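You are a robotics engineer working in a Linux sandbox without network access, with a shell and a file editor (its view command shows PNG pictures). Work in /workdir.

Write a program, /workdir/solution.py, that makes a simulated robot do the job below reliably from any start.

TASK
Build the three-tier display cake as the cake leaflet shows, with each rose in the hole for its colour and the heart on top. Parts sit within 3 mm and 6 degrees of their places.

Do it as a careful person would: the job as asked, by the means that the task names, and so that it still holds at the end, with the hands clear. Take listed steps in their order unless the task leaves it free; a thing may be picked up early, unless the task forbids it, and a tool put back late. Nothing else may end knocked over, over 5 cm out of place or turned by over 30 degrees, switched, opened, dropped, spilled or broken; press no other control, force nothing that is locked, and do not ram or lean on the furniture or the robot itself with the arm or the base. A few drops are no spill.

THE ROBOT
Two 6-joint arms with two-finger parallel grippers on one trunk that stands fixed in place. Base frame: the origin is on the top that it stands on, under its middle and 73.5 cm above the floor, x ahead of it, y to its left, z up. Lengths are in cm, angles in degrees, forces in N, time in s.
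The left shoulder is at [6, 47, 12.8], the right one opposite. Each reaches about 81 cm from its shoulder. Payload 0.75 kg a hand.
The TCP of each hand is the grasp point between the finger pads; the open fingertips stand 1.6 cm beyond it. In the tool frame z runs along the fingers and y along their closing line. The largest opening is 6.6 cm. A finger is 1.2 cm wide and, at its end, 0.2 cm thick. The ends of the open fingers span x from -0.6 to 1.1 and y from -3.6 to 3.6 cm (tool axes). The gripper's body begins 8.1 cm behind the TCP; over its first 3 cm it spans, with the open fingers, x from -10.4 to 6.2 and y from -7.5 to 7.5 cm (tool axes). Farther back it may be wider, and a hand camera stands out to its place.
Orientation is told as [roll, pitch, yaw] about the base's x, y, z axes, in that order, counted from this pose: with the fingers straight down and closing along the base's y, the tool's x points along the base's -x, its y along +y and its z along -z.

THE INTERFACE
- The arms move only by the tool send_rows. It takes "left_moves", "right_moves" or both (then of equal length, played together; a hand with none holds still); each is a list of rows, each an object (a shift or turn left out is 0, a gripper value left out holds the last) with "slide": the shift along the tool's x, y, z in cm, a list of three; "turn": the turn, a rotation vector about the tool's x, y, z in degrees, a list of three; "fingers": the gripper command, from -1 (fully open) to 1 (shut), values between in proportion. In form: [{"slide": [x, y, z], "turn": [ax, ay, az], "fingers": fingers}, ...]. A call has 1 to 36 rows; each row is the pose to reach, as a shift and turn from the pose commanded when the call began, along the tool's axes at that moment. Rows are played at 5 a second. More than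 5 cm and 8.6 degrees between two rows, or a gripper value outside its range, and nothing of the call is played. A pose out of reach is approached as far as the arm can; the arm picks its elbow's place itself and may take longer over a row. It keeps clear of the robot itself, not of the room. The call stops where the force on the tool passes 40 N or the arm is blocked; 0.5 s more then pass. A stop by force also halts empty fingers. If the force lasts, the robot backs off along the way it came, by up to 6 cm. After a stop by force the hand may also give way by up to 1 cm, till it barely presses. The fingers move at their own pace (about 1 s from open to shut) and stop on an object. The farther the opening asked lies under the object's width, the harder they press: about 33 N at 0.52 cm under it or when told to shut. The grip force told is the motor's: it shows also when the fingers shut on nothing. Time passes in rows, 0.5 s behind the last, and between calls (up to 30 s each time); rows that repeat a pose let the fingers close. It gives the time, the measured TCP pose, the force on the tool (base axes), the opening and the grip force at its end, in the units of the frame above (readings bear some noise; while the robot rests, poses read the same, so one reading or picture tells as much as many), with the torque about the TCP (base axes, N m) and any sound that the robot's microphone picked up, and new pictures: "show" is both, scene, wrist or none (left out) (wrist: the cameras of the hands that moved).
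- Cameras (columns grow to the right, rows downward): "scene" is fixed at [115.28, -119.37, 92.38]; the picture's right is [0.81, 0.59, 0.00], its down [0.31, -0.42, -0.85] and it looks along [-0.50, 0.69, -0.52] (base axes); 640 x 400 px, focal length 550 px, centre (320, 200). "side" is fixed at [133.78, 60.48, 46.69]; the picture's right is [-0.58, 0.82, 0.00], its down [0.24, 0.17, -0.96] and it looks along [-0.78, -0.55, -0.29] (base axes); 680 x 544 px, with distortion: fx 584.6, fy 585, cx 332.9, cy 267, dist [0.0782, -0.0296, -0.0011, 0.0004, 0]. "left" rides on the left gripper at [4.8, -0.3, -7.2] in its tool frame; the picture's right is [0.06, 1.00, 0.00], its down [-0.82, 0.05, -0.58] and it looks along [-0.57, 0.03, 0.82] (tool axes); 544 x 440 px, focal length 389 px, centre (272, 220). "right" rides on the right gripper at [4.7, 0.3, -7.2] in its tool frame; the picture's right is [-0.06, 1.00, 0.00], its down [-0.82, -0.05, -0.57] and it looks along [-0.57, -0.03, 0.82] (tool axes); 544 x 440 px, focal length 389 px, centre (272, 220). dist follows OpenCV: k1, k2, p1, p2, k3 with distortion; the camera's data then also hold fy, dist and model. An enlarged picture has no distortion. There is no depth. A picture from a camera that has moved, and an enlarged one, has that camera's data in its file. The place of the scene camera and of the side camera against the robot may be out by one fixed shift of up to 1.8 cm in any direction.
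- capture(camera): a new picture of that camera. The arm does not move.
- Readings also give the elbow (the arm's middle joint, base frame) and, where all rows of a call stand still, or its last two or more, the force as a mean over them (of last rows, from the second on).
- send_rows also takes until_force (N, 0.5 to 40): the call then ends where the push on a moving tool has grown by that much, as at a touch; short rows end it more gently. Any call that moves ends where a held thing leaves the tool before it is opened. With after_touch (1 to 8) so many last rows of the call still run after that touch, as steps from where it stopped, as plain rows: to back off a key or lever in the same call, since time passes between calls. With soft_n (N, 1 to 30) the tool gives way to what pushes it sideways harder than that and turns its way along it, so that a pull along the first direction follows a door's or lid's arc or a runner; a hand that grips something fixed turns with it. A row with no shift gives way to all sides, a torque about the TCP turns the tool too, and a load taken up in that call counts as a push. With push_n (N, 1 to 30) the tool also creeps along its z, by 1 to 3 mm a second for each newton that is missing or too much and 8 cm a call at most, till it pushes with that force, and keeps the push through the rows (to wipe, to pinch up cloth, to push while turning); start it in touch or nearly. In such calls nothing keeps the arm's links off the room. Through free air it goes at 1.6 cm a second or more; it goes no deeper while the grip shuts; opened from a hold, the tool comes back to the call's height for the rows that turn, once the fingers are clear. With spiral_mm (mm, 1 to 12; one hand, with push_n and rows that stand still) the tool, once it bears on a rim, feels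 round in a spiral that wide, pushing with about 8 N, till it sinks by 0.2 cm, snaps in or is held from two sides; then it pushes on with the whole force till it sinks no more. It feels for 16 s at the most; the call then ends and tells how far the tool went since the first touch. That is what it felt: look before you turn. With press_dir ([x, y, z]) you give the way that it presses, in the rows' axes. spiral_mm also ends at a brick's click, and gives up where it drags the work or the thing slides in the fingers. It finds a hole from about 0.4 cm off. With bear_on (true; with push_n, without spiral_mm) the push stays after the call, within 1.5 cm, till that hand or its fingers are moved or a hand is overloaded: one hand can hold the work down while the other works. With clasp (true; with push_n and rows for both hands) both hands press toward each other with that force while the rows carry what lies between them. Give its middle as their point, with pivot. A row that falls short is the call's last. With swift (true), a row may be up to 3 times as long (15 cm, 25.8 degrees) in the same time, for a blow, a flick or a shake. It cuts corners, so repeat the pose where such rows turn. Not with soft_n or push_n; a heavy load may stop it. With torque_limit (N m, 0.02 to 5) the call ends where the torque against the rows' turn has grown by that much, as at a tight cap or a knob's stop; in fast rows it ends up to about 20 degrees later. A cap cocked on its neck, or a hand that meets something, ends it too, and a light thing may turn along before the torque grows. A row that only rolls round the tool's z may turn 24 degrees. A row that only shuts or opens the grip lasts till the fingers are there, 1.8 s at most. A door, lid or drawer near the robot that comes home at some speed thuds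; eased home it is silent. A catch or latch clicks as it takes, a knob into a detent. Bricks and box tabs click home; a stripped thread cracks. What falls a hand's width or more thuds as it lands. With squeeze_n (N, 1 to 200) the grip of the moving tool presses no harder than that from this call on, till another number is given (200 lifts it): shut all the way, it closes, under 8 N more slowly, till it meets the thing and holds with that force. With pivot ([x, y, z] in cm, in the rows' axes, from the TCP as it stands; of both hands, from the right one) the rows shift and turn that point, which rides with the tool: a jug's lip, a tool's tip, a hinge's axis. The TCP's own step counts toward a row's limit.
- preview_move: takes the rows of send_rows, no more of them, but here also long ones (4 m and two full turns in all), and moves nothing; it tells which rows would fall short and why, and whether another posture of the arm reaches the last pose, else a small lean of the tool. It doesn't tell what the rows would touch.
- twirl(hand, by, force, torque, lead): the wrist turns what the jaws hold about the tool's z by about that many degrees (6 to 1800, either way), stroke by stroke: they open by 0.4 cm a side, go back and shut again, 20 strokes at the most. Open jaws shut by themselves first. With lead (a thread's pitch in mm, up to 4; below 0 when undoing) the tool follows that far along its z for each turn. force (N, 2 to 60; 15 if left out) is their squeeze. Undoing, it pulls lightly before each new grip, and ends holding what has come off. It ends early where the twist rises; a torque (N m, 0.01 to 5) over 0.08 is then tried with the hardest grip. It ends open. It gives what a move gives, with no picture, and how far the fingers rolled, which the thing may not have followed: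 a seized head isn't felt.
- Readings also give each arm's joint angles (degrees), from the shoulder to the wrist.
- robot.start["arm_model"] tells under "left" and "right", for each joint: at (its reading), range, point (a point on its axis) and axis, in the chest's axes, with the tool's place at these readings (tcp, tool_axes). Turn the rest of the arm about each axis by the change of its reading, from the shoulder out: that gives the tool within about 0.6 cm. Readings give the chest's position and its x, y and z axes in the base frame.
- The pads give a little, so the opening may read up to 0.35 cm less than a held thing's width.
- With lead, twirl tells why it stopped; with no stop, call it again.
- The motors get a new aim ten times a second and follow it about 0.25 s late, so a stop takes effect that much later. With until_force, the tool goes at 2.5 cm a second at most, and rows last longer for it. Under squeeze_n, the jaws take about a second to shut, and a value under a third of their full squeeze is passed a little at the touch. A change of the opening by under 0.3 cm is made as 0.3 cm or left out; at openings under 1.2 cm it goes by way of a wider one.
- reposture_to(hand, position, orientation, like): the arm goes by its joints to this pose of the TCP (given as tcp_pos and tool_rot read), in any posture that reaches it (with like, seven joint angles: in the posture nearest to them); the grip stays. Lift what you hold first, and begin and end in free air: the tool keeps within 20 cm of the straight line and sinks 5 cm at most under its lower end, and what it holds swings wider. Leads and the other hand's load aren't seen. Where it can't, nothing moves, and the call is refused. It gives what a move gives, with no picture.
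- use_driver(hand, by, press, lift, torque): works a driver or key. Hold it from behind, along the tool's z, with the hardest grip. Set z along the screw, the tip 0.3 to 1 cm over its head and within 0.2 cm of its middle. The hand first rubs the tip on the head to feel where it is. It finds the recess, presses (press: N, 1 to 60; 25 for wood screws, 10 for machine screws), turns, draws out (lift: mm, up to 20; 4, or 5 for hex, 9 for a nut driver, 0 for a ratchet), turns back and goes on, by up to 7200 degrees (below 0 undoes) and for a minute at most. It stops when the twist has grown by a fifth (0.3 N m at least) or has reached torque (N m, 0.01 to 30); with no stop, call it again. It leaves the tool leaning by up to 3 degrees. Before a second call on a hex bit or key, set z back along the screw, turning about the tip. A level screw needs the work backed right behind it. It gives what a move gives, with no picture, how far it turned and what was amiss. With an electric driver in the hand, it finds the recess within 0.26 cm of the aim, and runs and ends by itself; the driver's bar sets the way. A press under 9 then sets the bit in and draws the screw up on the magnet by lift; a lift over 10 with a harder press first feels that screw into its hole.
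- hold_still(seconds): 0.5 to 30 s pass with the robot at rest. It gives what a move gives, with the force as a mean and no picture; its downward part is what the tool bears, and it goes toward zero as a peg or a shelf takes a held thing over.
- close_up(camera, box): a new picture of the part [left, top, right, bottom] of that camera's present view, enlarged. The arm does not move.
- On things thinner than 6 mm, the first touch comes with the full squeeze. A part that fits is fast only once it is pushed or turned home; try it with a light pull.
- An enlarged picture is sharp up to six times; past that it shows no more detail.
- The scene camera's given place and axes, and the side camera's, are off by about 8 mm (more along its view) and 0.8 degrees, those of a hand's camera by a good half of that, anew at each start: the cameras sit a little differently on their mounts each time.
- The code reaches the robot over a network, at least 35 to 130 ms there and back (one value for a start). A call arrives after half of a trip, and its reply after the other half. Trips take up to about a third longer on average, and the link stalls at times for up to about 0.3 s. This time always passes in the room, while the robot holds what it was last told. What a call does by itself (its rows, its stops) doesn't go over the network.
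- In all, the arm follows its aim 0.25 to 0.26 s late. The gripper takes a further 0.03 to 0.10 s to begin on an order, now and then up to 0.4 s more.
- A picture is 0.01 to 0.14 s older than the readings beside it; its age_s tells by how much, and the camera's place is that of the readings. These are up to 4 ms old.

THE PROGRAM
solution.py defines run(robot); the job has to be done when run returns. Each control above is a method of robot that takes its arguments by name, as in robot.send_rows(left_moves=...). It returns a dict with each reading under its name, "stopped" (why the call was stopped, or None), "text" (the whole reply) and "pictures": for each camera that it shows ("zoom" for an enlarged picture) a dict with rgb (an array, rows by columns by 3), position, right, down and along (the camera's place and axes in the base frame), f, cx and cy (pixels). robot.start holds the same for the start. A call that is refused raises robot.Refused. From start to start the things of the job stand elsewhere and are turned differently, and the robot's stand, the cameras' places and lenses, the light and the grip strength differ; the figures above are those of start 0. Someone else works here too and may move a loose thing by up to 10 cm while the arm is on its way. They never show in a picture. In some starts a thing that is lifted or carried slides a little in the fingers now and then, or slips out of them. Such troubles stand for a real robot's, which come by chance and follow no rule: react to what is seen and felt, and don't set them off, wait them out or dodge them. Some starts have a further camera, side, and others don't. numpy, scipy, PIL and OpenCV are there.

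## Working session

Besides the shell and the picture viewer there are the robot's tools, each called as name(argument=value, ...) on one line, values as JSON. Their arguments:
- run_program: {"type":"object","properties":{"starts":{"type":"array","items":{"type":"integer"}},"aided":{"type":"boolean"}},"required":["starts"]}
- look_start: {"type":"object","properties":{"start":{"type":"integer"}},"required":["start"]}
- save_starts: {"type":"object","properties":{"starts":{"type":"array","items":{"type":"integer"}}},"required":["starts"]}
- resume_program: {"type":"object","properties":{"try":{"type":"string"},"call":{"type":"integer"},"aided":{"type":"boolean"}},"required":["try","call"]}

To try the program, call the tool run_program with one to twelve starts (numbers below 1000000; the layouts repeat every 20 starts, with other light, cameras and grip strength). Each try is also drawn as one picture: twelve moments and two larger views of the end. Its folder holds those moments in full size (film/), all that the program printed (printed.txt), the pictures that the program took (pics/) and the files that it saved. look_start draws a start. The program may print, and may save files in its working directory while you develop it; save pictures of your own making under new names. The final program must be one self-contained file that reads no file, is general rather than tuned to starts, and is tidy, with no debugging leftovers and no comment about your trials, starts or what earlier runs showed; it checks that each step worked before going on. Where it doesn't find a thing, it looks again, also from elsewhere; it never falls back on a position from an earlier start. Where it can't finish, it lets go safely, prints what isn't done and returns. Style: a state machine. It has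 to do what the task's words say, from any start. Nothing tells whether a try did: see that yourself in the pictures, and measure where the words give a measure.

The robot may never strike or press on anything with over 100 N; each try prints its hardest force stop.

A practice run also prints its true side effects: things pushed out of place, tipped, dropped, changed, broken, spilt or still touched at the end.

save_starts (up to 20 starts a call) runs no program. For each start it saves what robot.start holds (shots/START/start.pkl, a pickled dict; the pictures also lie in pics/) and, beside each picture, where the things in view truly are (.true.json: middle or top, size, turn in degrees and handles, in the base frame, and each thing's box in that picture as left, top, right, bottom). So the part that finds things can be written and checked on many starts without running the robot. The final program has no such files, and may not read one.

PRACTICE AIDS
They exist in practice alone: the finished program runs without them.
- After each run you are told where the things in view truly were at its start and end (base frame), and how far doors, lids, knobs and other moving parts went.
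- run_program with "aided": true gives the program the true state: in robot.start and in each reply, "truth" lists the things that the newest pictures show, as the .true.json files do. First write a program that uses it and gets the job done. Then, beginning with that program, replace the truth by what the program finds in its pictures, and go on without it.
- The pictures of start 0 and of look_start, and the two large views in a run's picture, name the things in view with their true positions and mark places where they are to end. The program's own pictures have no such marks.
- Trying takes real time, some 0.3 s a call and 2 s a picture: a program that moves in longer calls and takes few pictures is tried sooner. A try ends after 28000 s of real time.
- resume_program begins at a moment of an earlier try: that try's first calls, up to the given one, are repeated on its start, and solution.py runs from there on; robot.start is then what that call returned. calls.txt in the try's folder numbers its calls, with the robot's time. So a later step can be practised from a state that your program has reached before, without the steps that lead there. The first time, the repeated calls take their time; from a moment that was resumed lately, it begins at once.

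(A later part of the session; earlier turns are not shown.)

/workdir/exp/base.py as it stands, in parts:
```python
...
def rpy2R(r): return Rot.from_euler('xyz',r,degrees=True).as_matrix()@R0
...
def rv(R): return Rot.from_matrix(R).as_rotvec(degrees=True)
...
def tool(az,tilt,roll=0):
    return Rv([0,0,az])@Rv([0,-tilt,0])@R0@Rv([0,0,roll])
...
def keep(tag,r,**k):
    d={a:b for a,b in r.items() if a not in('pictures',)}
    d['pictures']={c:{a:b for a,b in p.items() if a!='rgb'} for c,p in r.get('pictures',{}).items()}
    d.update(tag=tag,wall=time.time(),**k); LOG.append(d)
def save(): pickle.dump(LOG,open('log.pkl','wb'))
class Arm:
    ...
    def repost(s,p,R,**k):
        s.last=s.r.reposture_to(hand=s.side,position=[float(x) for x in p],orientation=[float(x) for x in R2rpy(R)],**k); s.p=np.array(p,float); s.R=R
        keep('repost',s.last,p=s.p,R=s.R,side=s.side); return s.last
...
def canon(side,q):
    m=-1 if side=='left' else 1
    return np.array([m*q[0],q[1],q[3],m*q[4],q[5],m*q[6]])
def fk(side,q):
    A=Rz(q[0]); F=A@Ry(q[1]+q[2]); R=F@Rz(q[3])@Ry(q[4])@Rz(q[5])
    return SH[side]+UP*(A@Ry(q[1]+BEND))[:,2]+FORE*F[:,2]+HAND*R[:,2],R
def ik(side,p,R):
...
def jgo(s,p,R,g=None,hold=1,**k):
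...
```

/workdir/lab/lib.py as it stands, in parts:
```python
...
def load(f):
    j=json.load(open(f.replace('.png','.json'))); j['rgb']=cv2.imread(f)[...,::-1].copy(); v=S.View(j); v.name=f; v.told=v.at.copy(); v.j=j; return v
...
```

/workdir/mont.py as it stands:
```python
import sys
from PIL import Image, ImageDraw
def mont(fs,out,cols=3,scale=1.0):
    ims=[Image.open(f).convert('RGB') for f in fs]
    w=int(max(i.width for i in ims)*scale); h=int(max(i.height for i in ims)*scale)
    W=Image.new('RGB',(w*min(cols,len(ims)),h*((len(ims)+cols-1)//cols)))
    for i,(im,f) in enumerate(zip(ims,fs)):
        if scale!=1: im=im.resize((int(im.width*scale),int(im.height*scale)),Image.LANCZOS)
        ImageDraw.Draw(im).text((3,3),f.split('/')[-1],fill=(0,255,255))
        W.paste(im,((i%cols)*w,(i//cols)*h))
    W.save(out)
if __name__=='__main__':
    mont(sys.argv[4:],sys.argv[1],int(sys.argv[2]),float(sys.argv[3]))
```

```bash
cd /workdir && cat exp/base.py exp/e2.py; cat exp/e3.py
```

```text
import numpy as np, pickle, time
from scipy.spatial.transform import Rotation as Rot
R0=np.diag([-1.,1,-1])
def rpy2R(r): return Rot.from_euler('xyz',r,degrees=True).as_matrix()@R0
def R2rpy(R): return Rot.from_matrix(R@R0).as_euler('xyz',degrees=True)
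def rv(R): return Rot.from_matrix(R).as_rotvec(degrees=True)
def Rv(v): return Rot.from_rotvec(v,degrees=True).as_matrix()
def tool(az,tilt,roll=0):
    return Rv([0,0,az])@Rv([0,-tilt,0])@R0@Rv([0,0,roll])
LOG=[]
def keep(tag,r,**k):
    d={a:b for a,b in r.items() if a not in('pictures',)}
    d['pictures']={c:{a:b for a,b in p.items() if a!='rgb'} for c,p in r.get('pictures',{}).items()}
    d.update(tag=tag,wall=time.time(),**k); LOG.append(d)
def save(): pickle.dump(LOG,open('log.pkl','wb'))
class Arm:
    def __init__(s,robot,side):
        s.r=robot; s.side=side; s.last=robot.start; s.p=np.array(robot.start[side+'_tcp_pos']); s.R=rpy2R(robot.start[side+'_tool_rot']); s.g=-1
    def meas(s): return np.array(s.last[s.side+'_tcp_pos']),rpy2R(s.last[s.side+'_tool_rot'])
    def repost(s,p,R,**k):
        s.last=s.r.reposture_to(hand=s.side,position=[float(x) for x in p],orientation=[float(x) for x in R2rpy(R)],**k); s.p=np.array(p,float); s.R=R
        keep('repost',s.last,p=s.p,R=s.R,side=s.side); return s.last
    def rows(s,poses,tag='rows',**k):
        rows=[dict(slide=[float(x) for x in s.R.T@(np.array(p)-s.p)],turn=[float(x) for x in rv(s.R.T@R)],fingers=float(g)) for p,R,g in poses]
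        s.last=s.r.send_rows(**{s.side+'_moves':rows},**k); s.p=np.array(poses[-1][0],float); s.R=poses[-1][1]; s.g=poses[-1][2]
        keep(tag,s.last,p=s.p,R=s.R,side=s.side); return s.last
    def go(s,p=None,R=None,g=None,step=3.,ang=7.,hold=0,**k):
        p=s.p if p is None else np.array(p,float); R=s.R if R is None else R; g=s.g if g is None else g
        w=rv(s.R.T@R); n=max(1,int(np.ceil(max(np.linalg.norm(p-s.p)/step,np.linalg.norm(w)/ang))))
        P=[(s.p+(p-s.p)*i/n,s.R@Rv(w*i/n),g) for i in range(1,n+1)]+[(p,R,g)]*hold
        while len(P)>36:
            s.rows(P[:36]); P=P[36:]
        return s.rows(P,**k)
    def err(s):
        p,R=s.meas(); return np.round(p-s.p,2),np.round(rv(R@s.R.T),1)
    def rep(s,tag=''):
        print(tag,'cmd',s.p.round(2),'err',*s.err(),'F',s.last[s.side+'_ft_force'],'q',s.last[s.side+'_joint angles'],'w',s.last[s.side+'_gripper_width'],'t',s.last['time_s'],s.last['stopped'])
UP,FORE,HAND,BEND=30.594,30.0,20.0,11.31
def Rz(a): a=np.radians(a); c,s=np.cos(a),np.sin(a); return np.array([[c,-s,0],[s,c,0],[0,0,1.]])
def Ry(a): a=np.radians(a); c,s=np.cos(a),np.sin(a); return np.array([[c,0,s],[0,1.,0],[-s,0,c]])
SH={'left':np.array([6,47,12.8]),'right':np.array([6,-47,12.8])}
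def canon(side,q):
    m=-1 if side=='left' else 1
    return np.array([m*q[0],q[1],q[3],m*q[4],q[5],m*q[6]])
def fk(side,q):
    A=Rz(q[0]); F=A@Ry(q[1]+q[2]); R=F@Rz(q[3])@Ry(q[4])@Rz(q[5])
    return SH[side]+UP*(A@Ry(q[1]+BEND))[:,2]+FORE*F[:,2]+HAND*R[:,2],R
def ik(side,p,R):
    w=np.array(p)-HAND*R[:,2]-SH[side]; d=np.linalg.norm(w)
    if d>60.2: return None
    q0=np.degrees(np.arctan2(w[1],w[0])); e=np.degrees(np.arccos((d*d-UP*UP-FORE*FORE)/(2*UP*FORE)))
    a=np.degrees(np.arctan2(np.hypot(w[0],w[1]),w[2])-np.arccos((d*d+UP*UP-FORE*FORE)/(2*UP*d)))
    W=(Rz(q0)@Ry(a+e)).T@R
    q=np.array([q0,a-BEND,e+BEND,np.degrees(np.arctan2(W[1,2],W[0,2])),np.degrees(np.arccos(W[2,2])),np.degrees(np.arctan2(W[2,1],-W[2,0]))])
    if q[1]>66 or q[4]>121 or abs(q[3])>168 or abs(q[5])>168: return None
    return q
def jgo(s,p,R,g=None,hold=1,**k):
    g=s.g if g is None else g
    qa=ik(s.side,s.p,s.R); qb=ik(s.side,p,R)
    if qb is None: print('no ik',p); return None
    n=1
    while True:
        P=[fk(s.side,qa+(qb-qa)*i/n) for i in range(n+1)]
        if all(np.linalg.norm(a[0]-b[0])<4 and np.linalg.norm(rv(a[1].T@b[1]))<8 for a,b in zip(P,P[1:])): break
        n+=1
    P=[(a,b,g) for a,b in P[1:]]+[(P[-1][0],P[-1][1],g)]*hold
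    while len(P)>18:
        s.rows(P[:18]); P=P[18:]
    return s.rows(P,**k)
Arm.jgo=jgo
def azim(side,p): return np.degrees(np.arctan2(p[1]-SH[side][1],p[0]-6))
CAMP=np.array([4.75,0,-7.2]); CAMZ=np.array([-.57,0,.82])
def pix(c,P):
    d=np.array(P)-c['position']; z=d@c['along']; return np.array([c['cx']+c['f']*(d@c['right'])/z, c['cy']+c['f']*(d@c['down'])/z]),c['f']/z
def zoom(robot,name,c,P,half):
    (u,v),k=pix(c,P); H,W=c['rgb'].shape[:2]; h=half*k; w=h*W/H
    u=np.clip(u,w,W-w); v=np.clip(v,h,H-h)
    r=robot.close_up(camera=name,box=[int(u-w),int(v-h),int(u+w),int(v+h)]); keep('zoom',r); return r['pictures']['zoom']
def run(robot):
    t0=time.time(); print('start wall',t0)
    rng=np.random.default_rng(1)
    L=Arm(robot,'left'); R=Arm(robot,'right')
    L.repost([30,40,30],tool(-15,0)); R.repost([30,-40,30],tool(15,0))
    sc=robot.start['pictures']['scene']
    def px(P):
        d=np.array(P)-sc['position']; z=d@sc['along']; return sc['cx']+sc['f']*(d@sc['right'])/z, sc['cy']+sc['f']*(d@sc['down'])/z
    for P,h in (([47,0,0],230),([47,-25,0],100),([47,0,0],100),([47,25,0],100)):
        u,v=px(P); keep('zoom',robot.close_up(camera='scene',box=[int(max(0,u-h)),int(max(0,v-h*.625)),int(min(640,u+h)),int(min(400,v+h*.625))]))
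    for A,tg in ((R,np.array([46,-24,2.])),(L,np.array([48,20,2.]))):
        n=0
        while n<22:
            p=np.array([rng.uniform(33,62),np.sign(tg[1])*rng.uniform(12,48),rng.uniform(15,30)])
            Rt=tool(azim(A.side,p)+rng.uniform(-60,60),rng.uniform(-25,55),rng.uniform(-160,160))
            q=ik(A.side,p,Rt)
            if q is None or q[4]<25 or abs(q[3])>70: continue
            c=p+Rt@CAMP; d=tg-c
            if (Rt@CAMZ)@d/np.linalg.norm(d)<.96 or np.linalg.norm(d)<20 : continue
            if p[0]<42 and abs(p[1])<30: continue
            qa=ik(A.side,A.p,A.R)
            if any(fk(A.side,qa+(q-qa)*t)[0][2]<14 or (fk(A.side,qa+(q-qa)*t)[0][0]<42 and abs(fk(A.side,qa+(q-qa)*t)[0][1])<28) for t in np.linspace(0,1,9)): continue
            A.jgo(p,Rt,show='wrist'); n+=1
            if 'reach' in A.last['text']: A.rep('FAR')
        A.jgo([40,np.sign(tg[1])*45,30],tool(0,0))
    print('wall',time.time()-t0)
    save()
def run(robot):
    L=Arm(robot,'left'); R=Arm(robot,'right')
    L.repost([36,35,30],tool(-15,0)); R.repost([33,-40,30],tool(15,0))
    sd=robot.start['pictures']['side']
    for P in([58.3,0.8,4.5],[61.1,7.5,3],[38.5,17.5,4.5]): zoom(robot,'side',sd,P,7)
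    # holes from above
    L.jgo([38,17,20],tool(-40,-22,0),show='wrist'); c=L.last['pictures']['left']; zoom(robot,'left',c,[38.5,17.5,6.5],7)
    L.jgo([50,28,18],tool(-25,-15,0),show='wrist'); c=L.last['pictures']['left']; zoom(robot,'left',c,[52,28,2],8)
    R.jgo([48,-20,30],tool(40,10)); R.jgo([46,-6,20],tool(48,30,160),show='wrist'); c=R.last['pictures']['right']; zoom(robot,'right',c,[43,-5,7],7)
    R.jgo([45,-45,30],tool(0,0))
    for g in(1,.7,.4,0,-.5,-1): R.go(g=g,hold=3,show='wrist'); R.rep()
    # left gripper level over the table, seen by the right hand from above
    L.jgo([52,20,30],tool(-40,40))
    L.jgo([54,0,28],tool(-52,55,0)); L.rep()
    for roll,g in((-10,-1),(-10,1),(80,-1),(80,1)):
        L.jgo([54,0,28],tool(-52,55,roll),g=g,hold=5); L.rep()
        zoom(robot,'side',sd,[51,4,32],12); zoom(robot,'scene',robot.start['pictures']['scene'],[51,4,32],12)
    save()
```

View /workdir/start0/pics/000_scene.png

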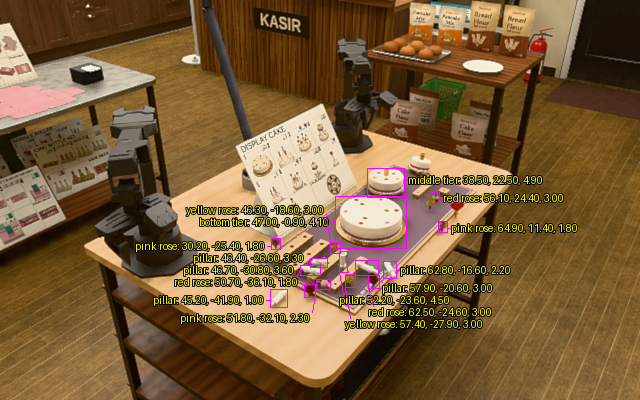

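```bash
cd /workdir && python3 mont.py v/a.png 4 0.75 shots/{0,1,2,3,4,5,6,7,8,9,10,11}/pics/*scene.png; ls shots/0 shots/0/pics runs/*; cat tab2.py
```

```text
runs/002_start1:
pics

runs/003_start0:
calls.txt
film
film.png
pics
printed.txt
solution.py

runs/004_start1:
calls.txt
film
film.png
log.pkl
pics
printed.txt
solution.py

runs/005_start2:
calls.txt
film
film.png
log.pkl
pics
printed.txt
solution.py

runs/005_start6:
calls.txt
film
film.png
log.pkl
pics
printed.txt
solution.py

runs/005_start7:
calls.txt
film
film.png
log.pkl
pics
printed.txt
solution.py

runs/006_start6:
calls.txt
film
film.png
pics
printed.txt
solution.py

runs/007_start6:
calls.txt
film
film.png
log.pkl
pics
printed.txt
solution.py

shots/0:
pics
start.pkl

shots/0/pics:
000_left.json
000_left.png
000_left.true.json
000_right.json
000_right.png
000_right.true.json
000_scene.json
000_scene.png
000_scene.true.json
000_side.json
000_side.png
000_side.true.json
import json,glob,pickle,numpy as np
from collections import Counter
C=Counter()
for s in range(20):
    al={}
    for f in sorted(glob.glob(f'shots/{s}/pics/*.true.json')):
        for t in json.load(open(f))['things']: al[(t['name'],tuple(t['centre']))]=t
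    d=pickle.load(open(f'shots/{s}/start.pkl','rb'))
    T=list(al.values())
    g=lambda n:[t for t in T if n in t['name']]
    b=g('bottom')[0]; m=g('middle')[0]
    print(s,'B',b['centre'][:2],b['yaw'],'M',m['centre'],m['yaw'],m['tilt'],'P',[t['tilt'] for t in g('pillar') if t['tilt']],'R',[t['tilt'] for t in g('rose') if t['tilt']],'x',min(t['centre'][0] for t in T),max(t['centre'][0] for t in T),'y',min(t['centre'][1] for t in T),max(t['centre'][1] for t in T),'cam',d['pictures']['scene']['position'].round(),d['left_tcp_pos'],d['right_tcp_pos'])
```

View /workdir/v/a.png

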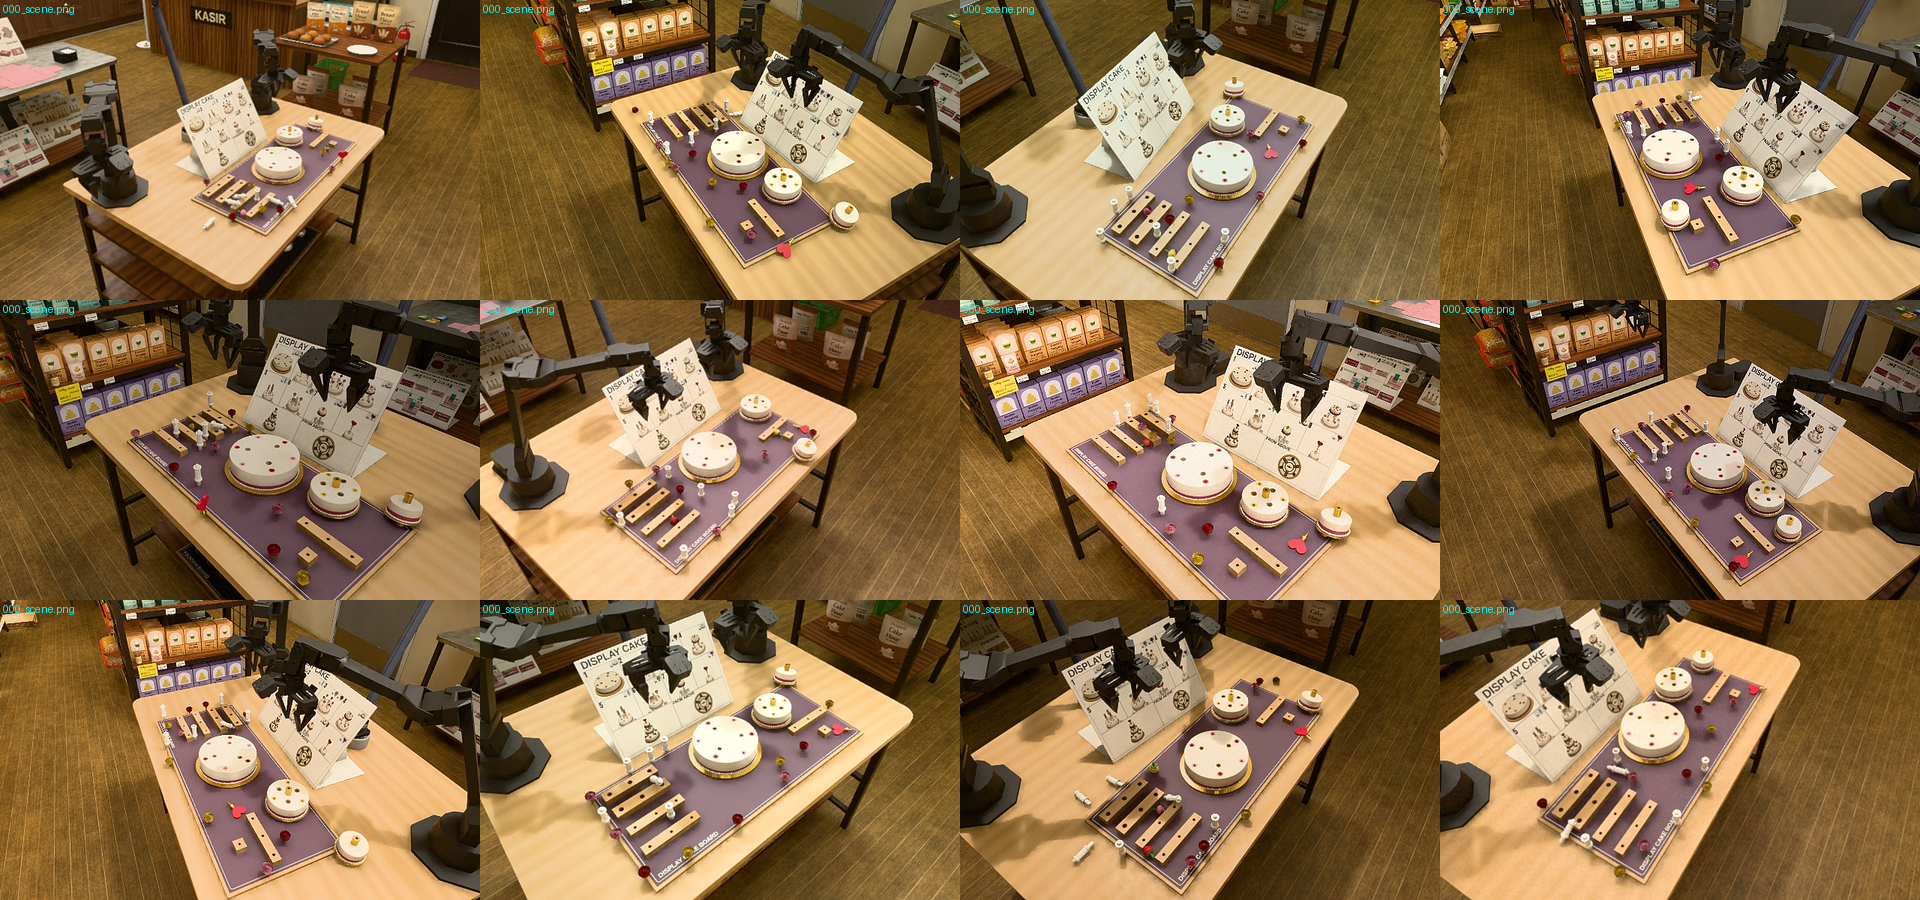

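```bash
cd /workdir && python3 tab2.py; nproc; lscpu | egrep 'Model name|Flags' | cut -c1-1500; python3 -c "
import numpy as np,time
a=np.random.rand(2000,2000).astype('f4'); t=time.time(); a@a; print(16/(time.time()-t),'GF')
import cv2; print(cv2.dnn)"; python3 -c "import torch" ; python3 -c "import numba"; python3 -c "import mujoco"
```

```text
0 B [47.0, -0.9] 69.0 M [38.5, 22.5, 4.9] 90.0 0 P [78, 65, 90, 57, 90] R [180, 85] x 30.2 64.9 y -41.9 24.4 cam [ 115. -119.   92.] [32.5, 13.89, 24.35] [34.07, -70.24, 27.31]
1 B [42.5, -2.5] 90.0 M [38.5, 17.5, 4.9] 90.0 0 P [99] R [85] x 28.5 64.5 y -50.4 28.8 cam [103.  89.  95.] [27.72, 7.99, 27.74] [31.11, -16.67, 26.6]
2 B [53.5, 2.1] 96.0 M [43.5, 22.5, 4.9] 90.0 0 P [] R [25, 42, 85] x 36.5 69.5 y -36.1 27.7 cam [ 95. -73.  95.] [31.79, 15.49, 24.41] [32.9, -71.48, 23.44]
3 B [57.4, 0.5] 90.0 M [43.5, 22.5, 4.9] 90.0 0 P [90] R [63] x 31.8 69.5 y -40.2 41.5 cam [84. 73. 67.] [32.21, 14.52, 24.36] [32.87, -12.69, 24.35]
4 B [42.5, -2.5] 90.0 M [38.5, 17.5, 4.9] 90.0 0 P [54] R [63] x 30.1 61.8 y -39.6 20.1 cam [100.  55.  63.] [33.74, 10.37, 24.25] [37.48, -26.13, 24.36]
5 B [42.5, -2.5] 90.0 M [38.4, 29.4, 4.9] 91.0 0 P [] R [85, 26] x 30.4 64.2 y -41.2 31.3 cam [109. -77. 100.] [32.99, 12.7, 27.48] [31.84, -15.13, 24.31]
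6 B [42.5, -2.5] 90.0 M [38.5, 17.5, 4.9] 90.0 0 P [] R [85] x 30.5 63.2 y -39.7 17.5 cam [96. 55. 77.] [31.51, 16.17, 27.95] [31.37, -16.12, 24.35]
7 B [42.9, -2.2] 90.0 M [38.9, 17.8, 4.9] 90.0 0 P [] R [8] x 30.4 63.8 y -41.0 31.3 cam [110.  75. 103.] [32.42, 14.04, 24.28] [32.99, -71.33, 23.34]
8 B [47.4, -5.1] 32.0 M [38.5, 17.5, 4.9] 90.0 0 P [55] R [] x 30.1 64.8 y -41.1 34.0 cam [74. 68. 71.] [34.08, 8.95, 24.28] [29.85, -18.78, 24.52]
9 B [42.5, 2.5] 90.0 M [40.7, 23.4, 4.9] 47.0 0 P [55] R [] x 31.9 63.0 y -35.4 23.4 cam [ 97. -46.  80.] [30.85, 17.42, 24.36] [33.41, -11.0, 24.26]
10 B [53.4, 0.2] -17.0 M [43.5, 22.5, 4.9] 90.0 0 P [99, 90, 90, 57] R [85, 85, 180] x 30.2 69.8 y -41.7 41.1 cam [ 91. -59.  86.] [32.87, 12.91, 24.38] [33.24, -11.52, 24.36]
11 B [42.5, -2.5] 90.0 M [37.4, 17.8, 4.9] 95.0 0 P [55, 90] R [] x 30.3 64.7 y -41.2 20.7 cam [ 83. -60.  86.] [33.5, 11.09, 24.22] [31.24, -16.35, 24.28]
12 B [42.5, 2.5] 90.0 M [41.5, 23.6, 4.9] 92.0 0 P [] R [133] x 31.2 63.6 y -35.0 35.4 cam [91. 42. 93.] [30.27, 18.3, 24.32] [34.31, -7.56, 24.14]
13 B [42.5, -2.5] 90.0 M [38.5, 18.3, 4.9] 80.0 0 P [90, 90] R [43] x 33.0 63.2 y -50.6 18.3 cam [74. 59. 85.] [33.25, 11.79, 24.23] [31.61, -72.83, 23.3]
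14 B [47.5, 2.5] 90.0 M [43.5, 22.5, 4.9] 90.0 0 P [99, 58] R [180, 85] x 29.1 65.9 y -35.4 32.7 cam [129.  73.  88.] [35.2, 22.53, 24.29] [28.0, -6.6, 28.62]
15 B [53.3, -4.6] -50.0 M [40.2, 18.0, 4.9] 90.0 0 P [99] R [85] x 30.1 64.0 y -40.4 33.0 cam [73. 57. 88.] [32.83, 12.86, 24.42] [31.47, -15.9, 24.39]
16 B [47.5, 2.5] 90.0 M [43.5, 22.5, 4.9] 90.0 0 P [] R [180] x 36.4 68.9 y -36.4 40.3 cam [81. 45. 92.] [32.29, 14.24, 24.26] [32.52, -13.38, 24.33]
17 B [47.5, 2.5] 90.0 M [43.5, 22.5, 4.9] 90.0 0 P [90] R [85] x 36.5 69.5 y -41.7 39.3 cam [79. 70. 71.] [30.6, 17.83, 24.31] [32.23, -14.24, 28.1]
18 B [42.5, -2.5] 90.0 M [39.8, 18.0, 4.9] -162.0 0 P [] R [133] x 31.6 64.5 y -40.1 28.6 cam [88. 32. 97.] [33.47, 11.16, 24.25] [31.05, -73.35, 23.52]
19 B [42.5, -2.5] 90.0 M [38.5, 17.5, 4.9] 90.0 0 P [] R [180] x 32.7 62.1 y -43.0 17.5 cam [97. 59. 73.] [31.78, 15.63, 27.77] [33.01, -12.21, 24.27]
2
87.00702187464346 GF
Traceback (most recent call last):
  File "<string>", line 1, in <module>
    import torch
ModuleNotFoundError: No module named 'torch'
Traceback (most recent call last):
  File "<string>", line 1, in <module>
    import numba
ModuleNotFoundError: No module named 'numba'
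```

```bash
cd /workdir && cat > exp/e4.py <<'E'
def both(robot,A,qs,tag,hold=0,**k):
    mv={}
    for a,q in zip(A,qs):
        p,R=fk(a.side,q)
        mv[a.side+'_moves']=[dict(slide=[float(x) for x in a.R.T@(p-a.p)],turn=[float(x) for x in rv(a.R.T@R)])]*(1+hold); a.p,a.R=p,R
    r=robot.send_rows(**mv,**k)
    for a in A: a.last=r
    keep(tag,r,q=[q.copy() for q in qs]); return r
def run(robot):
    import os; print('pid',os.getpid(),os.getcwd(),os.cpu_count())
    rng=np.random.default_rng(2)
    L=Arm(robot,'left'); R=Arm(robot,'right'); A=[L,R]
    L.repost([36,35,30],tool(-15,0)); R.repost([33,-40,30],tool(15,0))
    for n,(pl,pr) in enumerate(((([47,24,20],(-40,5,0)),([47,-25,20],(40,5,0))),(([46,11,17],(-45,30,10)),([46,-12,17],(55,30,-10))))):
        L.jgo(pl[0],tool(*pl[1])); R.jgo(pr[0],tool(*pr[1]))
        q0=[ik(a.side,a.p,a.R) for a in A]
        both(robot,A,q0,'rest',hold=5,show='wrist')
        # slow triangle
        u=np.r_[np.arange(0,1.6,.2),np.arange(1.6,-1.6,-.2),np.arange(-1.6,.1,.2)]
        sg=np.array([1,1,-1,1,-1,1.])
        for i,x in enumerate(u): both(robot,A,[q+x*sg for q in q0],'tri%d'%n,show='wrist' if i in(8,16,24,32) else 'none')
        # jumps followed by waiting
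        for i in range(6):
            d=rng.uniform(-2,2,6)
            both(robot,A,[q+d for q in q0],'jump%d'%n)
            both(robot,A,[q+d for q in q0],'wait%d'%n)
            both(robot,A,[q+d for q in q0],'wait%d'%n,hold=5,show='wrist' if i<3 else 'none')
    print(L.last['text']); print({k:v for k,v in L.last.items() if k not in('text','pictures')})
    save()
E
cat exp/base.py exp/e4.py > solution.py
```

```text
(no output)
```

run_program(starts=[6,7])

```text
start 6: the program ran to its end; ended at 111 s after 110 calls; force stops 0; side effects: none; picture: runs/008_start6/film.png
truly, at the start (base frame, cm): bottom tier middle [42.5, -2.5, 4.1], turned 90.0 degrees; pillar middle [40.3, -39.7, 4.5], turned -98.0 degrees; pillar middle [45.7, -38.4, 4.5], turned -129.0 degrees; pillar middle [36.0, -24.0, 4.7], turned -27.0 degrees; pillar middle [31.4, -39.4, 4.5], turned 166.0 degrees; pillar middle [32.3, -34.7, 4.5], turned -160.0 degrees; red rose middle [63.2, -14.3, 3.0], turned 55.0 degrees; red rose middle [45.5, -24.3, 2.3], turned -86.0 degrees; middle tier middle [38.5, 17.5, 4.9], turned 90.0 degrees; red rose middle [54.6, 13.6, 3.0], turned 134.0 degrees; pink rose middle [30.5, -28.9, 1.8], turned -98.0 degrees; pink rose middle [41.8, -30.0, 3.4], turned 133.0 degrees; pillar middle [58.3, 0.8, 4.5], turned 24.0 degrees; pink rose middle [61.1, 7.5, 3.0], turned -80.0 degrees; yellow rose middle [39.2, -18.5, 3.0], turned 37.0 degrees; yellow rose middle [42.1, -24.1, 3.4], turned -95.0 degrees
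truly, at the end (base frame, cm): bottom tier middle [42.5, -2.5, 4.1], turned 90.0 degrees; pillar middle [40.3, -39.7, 4.5], turned -98.0 degrees; pillar middle [45.7, -38.4, 4.5], turned -129.0 degrees; pillar middle [36.0, -24.0, 4.7], turned -27.0 degrees; pillar middle [31.4, -39.4, 4.5], turned 166.0 degrees; pillar middle [32.3, -34.7, 4.5], turned -160.0 degrees; red rose middle [63.2, -14.3, 3.0], turned 55.0 degrees; red rose middle [45.5, -24.3, 2.3], turned -86.0 degrees; middle tier middle [38.5, 17.5, 4.9], turned 90.0 degrees; red rose middle [54.6, 13.6, 3.0], turned 134.0 degrees; pink rose middle [30.5, -28.9, 1.8], turned -98.0 degrees; pink rose middle [41.8, -30.0, 3.4], turned 133.0 degrees; pillar middle [58.3, 0.8, 4.5], turned 24.0 degrees; pink rose middle [61.1, 7.5, 3.0], turned -80.0 degrees; yellow rose middle [39.2, -18.5, 3.0], turned 37.0 degrees; yellow rose middle [42.1, -24.1, 3.4], turned -95.0 degrees
pid 2003 /workdir/runs/008_start6 2
time_s: 110.6
left_tcp_pos: [45.02, 10.57, 15.98]
left_tool_rot: [6.7, -27.8, -59.8]
left_ft_force: [-1.2, 1.1, -0.9]
left_mean force: [-1.4, 1.77, -0.86]
left_moment: [-0.02, -0.02, -0.02]
left_gripper_width: 6.61
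left_gripper_force: 0.1
left_joint angles: [42.5, 17.1, 0.0, 84.8, 2.0, 49.7, -16.6]
left_elbow: [16.7, 37.2, 39.7]
right_tcp_pos: [46.45, -13.01, 15.72]
right_tool_rot: [-3.6, -28.3, 62.6]
right_ft_force: [-1.8, -1.1, -0.9]
right_mean force: [-1.67, -1.02, -0.82]
right_moment: [0.01, -0.04, -0.03]
right_gripper_width: 6.61
right_gripper_force: 0.1
right_joint angles: [36.8, 16.9, 0.0, 85.6, 11.1, 50.8, -29.9]
right_elbow: [17.48, -38.38, 39.81]
left joints allow a turn about the tool's z of: [150.0, -190.0]
right joints allow a turn about the tool's z of: [200.0, -140.0]
chest position: [0.02, 0.0, 12.79]
chest axes: [[1.0, 0.0, 0.0], [0.0, 1.0, 0.0], [0.0, 0.0, 1.0]]
{'stopped': None, 'time_s': 110.6, 'left_tcp_pos': [45.02, 10.57, 15.98], 'left_tool_rot': [6.7, -27.8, -59.8], 'left_ft_force': [-1.2, 1.1, -0.9], 'left_mean force': [-1.4, 1.77, -0.86], 'left_moment': [-0.02, -0.02, -0.02], 'left_gripper_width': 6.61, 'left_gripper_force': 0.1, 'left_joint angles': [42.5, 17.1, 0.0, 84.8, 2.0, 49.7, -16.6], 'left_elbow': [16.7, 37.2, 39.7], 'right_tcp_pos': [46.45, -13.01, 15.72], 'right_tool_rot': [-3.6, -28.3, 62.6], 'right_ft_force': [-1.8, -1.1, -0.9], 'right_mean force': [-1.67, -1.02, -0.82], 'right_moment': [0.01, -0.04, -0.03], 'right_gripper_width': 6.61, 'right_gripper_force': 0.1, 'right_joint angles': [36.8, 16.9, 0.0, 85.6, 11.1, 50.8, -29.9], 'right_elbow': [17.48, -38.38, 39.81], "left joints allow a turn about the tool's z of": [150.0, -190.0], "right joints allow a turn about the tool's z of": [200.0, -140.0], 'chest position': [0.02, 0.0, 12.79], 'chest axes': [[1.0, 0.0, 0.0], [0.0, 1.0, 0.0], [0.0, 0.0, 1.0]]}

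start 7: the program ran to its end; ended at 107 s after 110 calls; force stops 0; side effects: none; picture: runs/008_start7/film.png
truly, at the start (base frame, cm): bottom tier middle [42.9, -2.2, 4.1], turned 90.0 degrees; pillar middle [59.1, -8.1, 4.5], turned -129.0 degrees; pillar middle [63.8, -36.0, 4.5], turned -123.0 degrees; pillar middle [53.2, -19.5, 4.5], turned 162.0 degrees; pillar middle [33.6, -21.0, 4.5], turned -74.0 degrees; pillar middle [47.7, -38.2, 4.5], turned 64.0 degrees; red rose middle [30.4, -37.9, 1.8], turned 159.0 degrees; red rose middle [62.0, -41.0, 1.8], turned -73.0 degrees; middle tier middle [38.9, 17.8, 4.9], turned 90.0 degrees; red rose middle [63.7, 31.3, 3.0], turned 30.0 degrees; pink rose middle [52.7, -37.3, 3.0], turned 58.0 degrees; pink rose middle [63.3, -1.1, 3.0], turned 162.0 degrees; pillar middle [58.2, -18.4, 4.5], turned 60.0 degrees; pink rose middle [56.2, -0.2, 3.0], turned 1.0 degrees; yellow rose middle [42.4, -29.6, 3.5], turned -168.0 degrees; yellow rose middle [63.8, -23.8, 3.0], turned -130.0 degrees
truly, at the end (base frame, cm): bottom tier middle [42.9, -2.2, 4.1], turned 90.0 degrees; pillar middle [59.1, -8.1, 4.5], turned -129.0 degrees; pillar middle [63.8, -36.0, 4.5], turned -123.0 degrees; pillar middle [53.2, -19.5, 4.5], turned 162.0 degrees; pillar middle [33.6, -21.0, 4.5], turned -74.0 degrees; pillar middle [47.7, -38.2, 4.5], turned 64.0 degrees; red rose middle [30.4, -37.9, 1.8], turned 159.0 degrees; red rose middle [62.0, -41.0, 1.8], turned -73.0 degrees; middle tier middle [38.9, 17.8, 4.9], turned 90.0 degrees; red rose middle [63.7, 31.3, 3.0], turned 30.0 degrees; pink rose middle [52.7, -37.3, 3.0], turned 58.0 degrees; pink rose middle [63.3, -1.1, 3.0], turned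 162.0 degrees; pillar middle [58.2, -18.4, 4.5], turned 60.0 degrees; pink rose middle [56.2, -0.2, 3.0], turned 1.0 degrees; yellow rose middle [42.4, -29.6, 3.5], turned -168.0 degrees; yellow rose middle [63.8, -23.8, 3.0], turned -130.0 degrees
pid 2007 /workdir/runs/008_start7 2
time_s: 106.6
left_tcp_pos: [44.95, 10.33, 15.83]
left_tool_rot: [6.6, -27.6, -59.8]
left_ft_force: [-1.8, 1.9, -1.1]
left_mean force: [-1.9, 1.91, -0.89]
left_moment: [-0.05, 0.03, 0.01]
left_gripper_width: 6.59
left_gripper_force: 0.0
left_joint angles: [42.8, 17.5, 0.0, 84.4, 1.8, 49.9, -16.2]
left_elbow: [16.78, 36.99, 39.59]
right_tcp_pos: [46.39, -13.06, 15.78]
right_tool_rot: [-3.5, -28.3, 62.5]
right_ft_force: [-2.0, -0.5, -0.5]
right_mean force: [-1.78, -1.39, -0.74]
right_moment: [0.01, -0.03, 0.07]
right_gripper_width: 6.59
right_gripper_force: 0.0
right_joint angles: [36.8, 16.7, 0.0, 85.8, 11.1, 50.8, -29.9]
right_elbow: [17.5, -38.42, 39.79]
left joints allow a turn about the tool's z of: [160.0, -190.0]
right joints allow a turn about the tool's z of: [200.0, -140.0]
chest position: [-0.0, 0.0, 12.81]
chest axes: [[1.0, 0.0, 0.0], [0.0, 1.0, 0.0], [0.0, 0.0, 1.0]]
{'stopped': None, 'time_s': 106.6, 'left_tcp_pos': [44.95, 10.33, 15.83], 'left_tool_rot': [6.6, -27.6, -59.8], 'left_ft_force': [-1.8, 1.9, -1.1], 'left_mean force': [-1.9, 1.91, -0.89], 'left_moment': [-0.05, 0.03, 0.01], 'left_gripper_width': 6.59, 'left_gripper_force': 0.0, 'left_joint angles': [42.8, 17.5, 0.0, 84.4, 1.8, 49.9, -16.2], 'left_elbow': [16.78, 36.99, 39.59], 'right_tcp_pos': [46.39, -13.06, 15.78], 'right_tool_rot': [-3.5, -28.3, 62.5], 'right_ft_force': [-2.0, -0.5, -0.5], 'right_mean force': [-1.78, -1.39, -0.74], 'right_moment': [0.01, -0.03, 0.07], 'right_gripper_width': 6.59, 'right_gripper_force':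 0.0, 'right_joint angles': [36.8, 16.7, 0.0, 85.8, 11.1, 50.8, -29.9], 'right_elbow': [17.5, -38.42, 39.79], "left joints allow a turn about the tool's z of": [160.0, -190.0], "right joints allow a turn about the tool's z of": [200.0, -140.0], 'chest position': [-0.0, 0.0, 12.81], 'chest axes': [[1.0, 0.0, 0.0], [0.0, 1.0, 0.0], [0.0, 0.0, 1.0]]}
```

```bash
cd /workdir && cat > lab/f1.py <<'E'
import sys; sys.path.insert(0,'/workdir/exp')
from base import *
import cv2
np.set_printoptions(linewidth=200,suppress=True,precision=2)
im=np.full((1000,1500,3),255,np.uint8)
for si,s in enumerate((6,7)):
    L=pickle.load(open(f'/workdir/runs/008_start{s}/log.pkl','rb'))
    for k,side in enumerate(('left','right')):
        D=[(d['tag'],d['q'][k],ik(side,d[side+'_tcp_pos'],rpy2R(d[side+'_tool_rot'])),canon(side,d[side+'_joint angles']),d['time_s']) for d in L if 'q' in d]
        for j in range(6):
            y0=80+j*165
            cv2.line(im,(0,y0),(1500,y0),(200,200,200))
            pts=np.array([(10+i*14,y0-(d[2][j]-d[1][j])*45) for i,d in enumerate(D)]).astype(np.int32)
            cv2.polylines(im,[pts],False,[(255,0,0),(0,0,255),(0,160,0),(0,0,0)][si*2+k],1,cv2.LINE_AA)
        if si==0 and k==1:
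            for d in D[:52]: print(d[0],(d[1]-D[0][1]),d[2]-d[1],(d[3]-d[2]).round(1),d[4])
cv2.imwrite('/workdir/v/a.png',im)
E
python3 lab/f1.py
```

```text
rest [0. 0. 0. 0. 0. 0.] [-0.4   0.41  0.86  0.09  0.18  0.08] [ 0.   0.1 -0.1 -0.1 -0.1 -0. ] 8.7
tri0 [0. 0. 0. 0. 0. 0.] [-0.4   0.41  0.86  0.09  0.18  0.08] [ 0.   0.1 -0.1 -0.1 -0.1 -0. ] 9.6
tri0 [ 0.2  0.2 -0.2  0.2 -0.2  0.2] [-0.37  0.35  1.01 -0.09  0.19 -0.1 ] [ 0.   0.1 -0.  -0.1  0.  -0. ] 10.3
tri0 [ 0.4  0.4 -0.4  0.4 -0.4  0.4] [-0.19  0.55  0.78 -0.38  0.3  -0.12] [ 0.   0.2 -0.1  0.  -0.  -0. ] 11.2
tri0 [ 0.6  0.6 -0.6  0.6 -0.6  0.6] [-0.37  0.31  1.07 -0.    0.06 -0.15] [ 0.   0.2 -0.2  0.   0.1 -0.1] 12.0
tri0 [ 0.8  0.8 -0.8  0.8 -0.8  0.8] [-0.18  0.47  0.94 -0.23  0.22  0.04] [ 0.   0.2 -0.2  0.1  0.1 -0.1] 12.8
tri0 [ 1.  1. -1.  1. -1.  1.] [-0.34  0.51  0.76  0.05  0.14 -0.06] [-0.   0.1  0.  -0.  -0.  -0.1] 13.6
tri0 [ 1.2  1.2 -1.2  1.2 -1.2  1.2] [-0.44  0.39  1.06 -0.06  0.18 -0.18] [-0.   0.1 -0.1 -0.   0.1  0. ] 14.4
tri0 [ 1.4  1.4 -1.4  1.4 -1.4  1.4] [-0.31  0.63  0.63 -0.26  0.46 -0.04] [ 0.   0.1 -0.1  0.   0.   0. ] 15.2
tri0 [ 1.6  1.6 -1.6  1.6 -1.6  1.6] [-0.49  0.59  0.63  0.04  0.18 -0.18] [ 0.   0.  -0.1  0.   0.  -0. ] 16.0
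tri0 [ 1.4  1.4 -1.4  1.4 -1.4  1.4] [-0.27  0.8   0.4   0.12  0.08 -0.05] [ 0.  0. -0.  0.  0.  0.] 16.9
tri0 [ 1.2  1.2 -1.2  1.2 -1.2  1.2] [-0.08  0.99  0.21  0.33 -0.12  0.04] [ 0.   0.  -0.   0.   0.  -0.1] 17.7
tri0 [ 1.  1. -1.  1. -1.  1.] [0.11 1.1  0.15 0.21 0.29 0.18] [ 0.   0.1 -0.2 -0.1  0.1 -0. ] 18.5
tri0 [ 0.8  0.8 -0.8  0.8 -0.8  0.8] [0.27 1.35 0.21 0.27 0.07 0.25] [-0.   0.1 -0.1 -0.   0.   0. ] 19.3
tri0 [ 0.6  0.6 -0.6  0.6 -0.6  0.6] [ 0.25  1.55  0.55  0.19 -0.22  0.15] [-0.   0.1 -0.1 -0.1  0.  -0.1] 20.1
tri0 [ 0.4  0.4 -0.4  0.4 -0.4  0.4] [0.39 1.79 0.26 0.11 0.09 0.11] [ 0.   0.   0.  -0.1  0.  -0. ] 21.0
tri0 [ 0.2  0.2 -0.2  0.2 -0.2  0.2] [ 0.27  1.63  0.36  0.23 -0.07  0.  ] [-0.   0.1 -0.1  0.   0.1 -0. ] 21.8
tri0 [0. 0. 0. 0. 0. 0.] [ 0.38  1.69  0.25  0.2  -0.06  0.03] [-0.   0.  -0.1 -0.1 -0.1 -0.1] 22.6
tri0 [-0.2 -0.2  0.2 -0.2  0.2 -0.2] [ 0.52  1.66  0.23 -0.02 -0.09  0.11] [ 0.   0.1 -0.1  0.1 -0.  -0. ] 23.5
tri0 [-0.4 -0.4  0.4 -0.4  0.4 -0.4] [ 0.39  1.52  0.5   0.16 -0.32  0.28] [ 0.   0.1 -0.1 -0.   0.  -0. ] 24.3
tri0 [-0.6 -0.6  0.6 -0.6  0.6 -0.6] [ 0.36  1.51  0.51  0.06 -0.49  0.17] [-0.   0.1 -0.1 -0.   0.1 -0. ] 25.1
tri0 [-0.8 -0.8  0.8 -0.8  0.8 -0.8] [ 0.25  1.45  0.76  0.11 -0.61  0.06] [-0.   0.1 -0.1 -0.1  0.   0. ] 26.1
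tri0 [-1. -1.  1. -1.  1. -1.] [ 0.17  1.57  0.64  0.2  -0.32 -0.  ] [-0.   0.1 -0.2  0.   0.1 -0. ] 26.9
tri0 [-1.2 -1.2  1.2 -1.2  1.2 -1.2] [ 0.32  1.76  0.35  0.14 -0.17  0.06] [ 0.   0.2 -0.1 -0.   0.1 -0.1] 27.7
tri0 [-1.4 -1.4  1.4 -1.4  1.4 -1.4] [ 0.38  1.73  0.21  0.03 -0.17  0.13] [-0.   0.2 -0.1  0.   0.1 -0.1] 28.5
tri0 [-1.6 -1.6  1.6 -1.6  1.6 -1.6] [ 0.34  1.75  0.23  0.18 -0.21  0.4 ] [-0.   0.1  0.   0.1 -0.1 -0.1] 29.3
tri0 [-1.4 -1.4  1.4 -1.4  1.4 -1.4] [ 0.15  1.49  0.5  -0.04  0.06  0.2 ] [-0.   0.1 -0.  -0.   0.  -0.1] 30.1
tri0 [-1.2 -1.2  1.2 -1.2  1.2 -1.2] [-0.07  1.27  0.55 -0.24  0.44 -0.02] [ 0.   0.2 -0.1 -0.  -0.  -0.1] 30.9
tri0 [-1. -1.  1. -1.  1. -1.] [-0.26  1.14  0.66 -0.1   0.13 -0.22] [ 0.   0.1  0.   0.  -0.  -0.1] 31.8
tri0 [-0.8 -0.8  0.8 -0.8  0.8 -0.8] [-0.37  0.87  0.85 -0.17  0.23 -0.23] [ 0.   0.2 -0.1  0.   0.1  0. ] 32.6
tri0 [-0.6 -0.6  0.6 -0.6  0.6 -0.6] [-0.19  0.7   0.44 -0.37  0.5  -0.05] [ 0.   0.1 -0.1  0.  -0.   0. ] 33.4
tri0 [-0.4 -0.4  0.4 -0.4  0.4 -0.4] [-0.37  0.42  0.74 -0.03  0.08 -0.16] [ 0.   0.2 -0.2 -0.   0.  -0.1] 34.2
tri0 [-0.2 -0.2  0.2 -0.2  0.2 -0.2] [-0.39  0.57  0.75 -0.16  0.25 -0.19] [ 0.   0.2 -0.2 -0.1  0.  -0. ] 35.0
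tri0 [ 0.  0.  0. -0.  0.  0.] [-0.26  0.68  0.57 -0.38  0.51 -0.05] [-0.   0.   0.  -0.1 -0.  -0.1] 35.8
jump0 [-0.95 -0.81  1.26 -1.63  0.4   0.91] [ 0.28  1.49  0.18  0.38 -0.13 -0.43] [ 0.   0.1 -0.1 -0.  -0.1 -0.1] 36.6
wait0 [-0.95 -0.81  1.26 -1.63  0.4   0.91] [ 0.24  1.44  0.34  0.38 -0.24 -0.47] [ 0.1  0.2 -0.1 -0.   0.  -0.1] 37.4
wait0 [-0.95 -0.81  1.26 -1.63  0.4   0.91] [ 0.24  1.44  0.34  0.38 -0.24 -0.47] [ 0.1  0.1 -0.1 -0.   0.  -0.1] 39.2
jump0 [-1.25 -1.78 -0.9   0.63  0.25 -1.4 ] [ 0.44  1.87  0.73 -0.13  0.26  0.37] [ 0.   0.   0.  -0.1 -0.1 -0.1] 40.0
wait0 [-1.25 -1.78 -0.9   0.63  0.25 -1.4 ] [ 0.43  1.77  0.8  -0.06  0.1   0.15] [-0.   0.  -0.   0.1 -0.1 -0.1] 40.9
wait0 [-1.25 -1.78 -0.9   0.63  0.25 -1.4 ] [ 0.43  1.72  0.85 -0.06  0.1   0.15] [-0.   0.1 -0.1  0.1 -0.1 -0.1] 42.7
jump0 [-0.27  0.68 -0.31  0.53  1.87  0.73] [-0.21  0.47  0.29 -0.07 -0.04 -0.14] [-0.1  0.1 -0.1 -0.   0.1 -0.1] 43.5
wait0 [-0.27  0.68 -0.31  0.53  1.87  0.73] [-0.21  0.61  0.19 -0.11  0.11 -0.13] [ 0.   0.  -0.   0.   0.  -0.1] 44.3
wait0 [-0.27  0.68 -0.31  0.53  1.87  0.73] [-0.21  0.61  0.19 -0.11  0.11 -0.13] [ 0.   0.  -0.   0.   0.  -0.1] 46.1
jump0 [-0.43 -1.25 -0.62  0.04  1.56  1.1 ] [-0.08  1.43  0.9   0.11 -0.16 -0.13] [-0.   0.1 -0.1 -0.   0.1 -0.1] 46.9
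wait0 [-0.43 -1.25 -0.62  0.04  1.56  1.1 ] [-0.08  1.43  0.88  0.11 -0.14 -0.13] [-0.   0.1 -0.1 -0.   0.1 -0.1] 47.7
wait0 [-0.43 -1.25 -0.62  0.04  1.56  1.1 ] [-0.08  1.43  0.88  0.11 -0.14 -0.13] [-0.   0.1 -0.1 -0.   0.1 -0.1] 49.5
jump0 [-0.73  1.7  -0.12  0.78 -1.57 -1.58] [ 0.21  0.29  0.42 -0.03  0.08  0.36] [ 0.1  0.1 -0.  -0.  -0.  -0. ] 50.5
wait0 [-0.73  1.7  -0.12  0.78 -1.57 -1.58] [ 0.21  0.29  0.42 -0.03  0.08  0.36] [ 0.1  0.1 -0.  -0.  -0.  -0. ] 51.4
wait0 [-0.73  1.7  -0.12  0.78 -1.57 -1.58] [ 0.22  0.27  0.46 -0.03  0.05  0.36] [ 0.   0.2 -0.1 -0.   0.  -0. ] 53.2
jump0 [-1.19  1.54  0.72  1.4   0.58 -0.37] [ 0.34  0.5   0.46  0.04 -0.39 -0.23] [-0.   0.2 -0.1  0.   0.1 -0. ] 54.0
wait0 [-1.19  1.54  0.72  1.4   0.58 -0.37] [ 0.3   0.55  0.43  0.11 -0.29 -0.26] [ 0.   0.1 -0.1 -0.1  0.   0. ] 54.8
wait0 [-1.19  1.54  0.72  1.4   0.58 -0.37] [ 0.3   0.55  0.43  0.11 -0.29 -0.26] [ 0.   0.1 -0.1 -0.1  0.   0. ] 56.6
```

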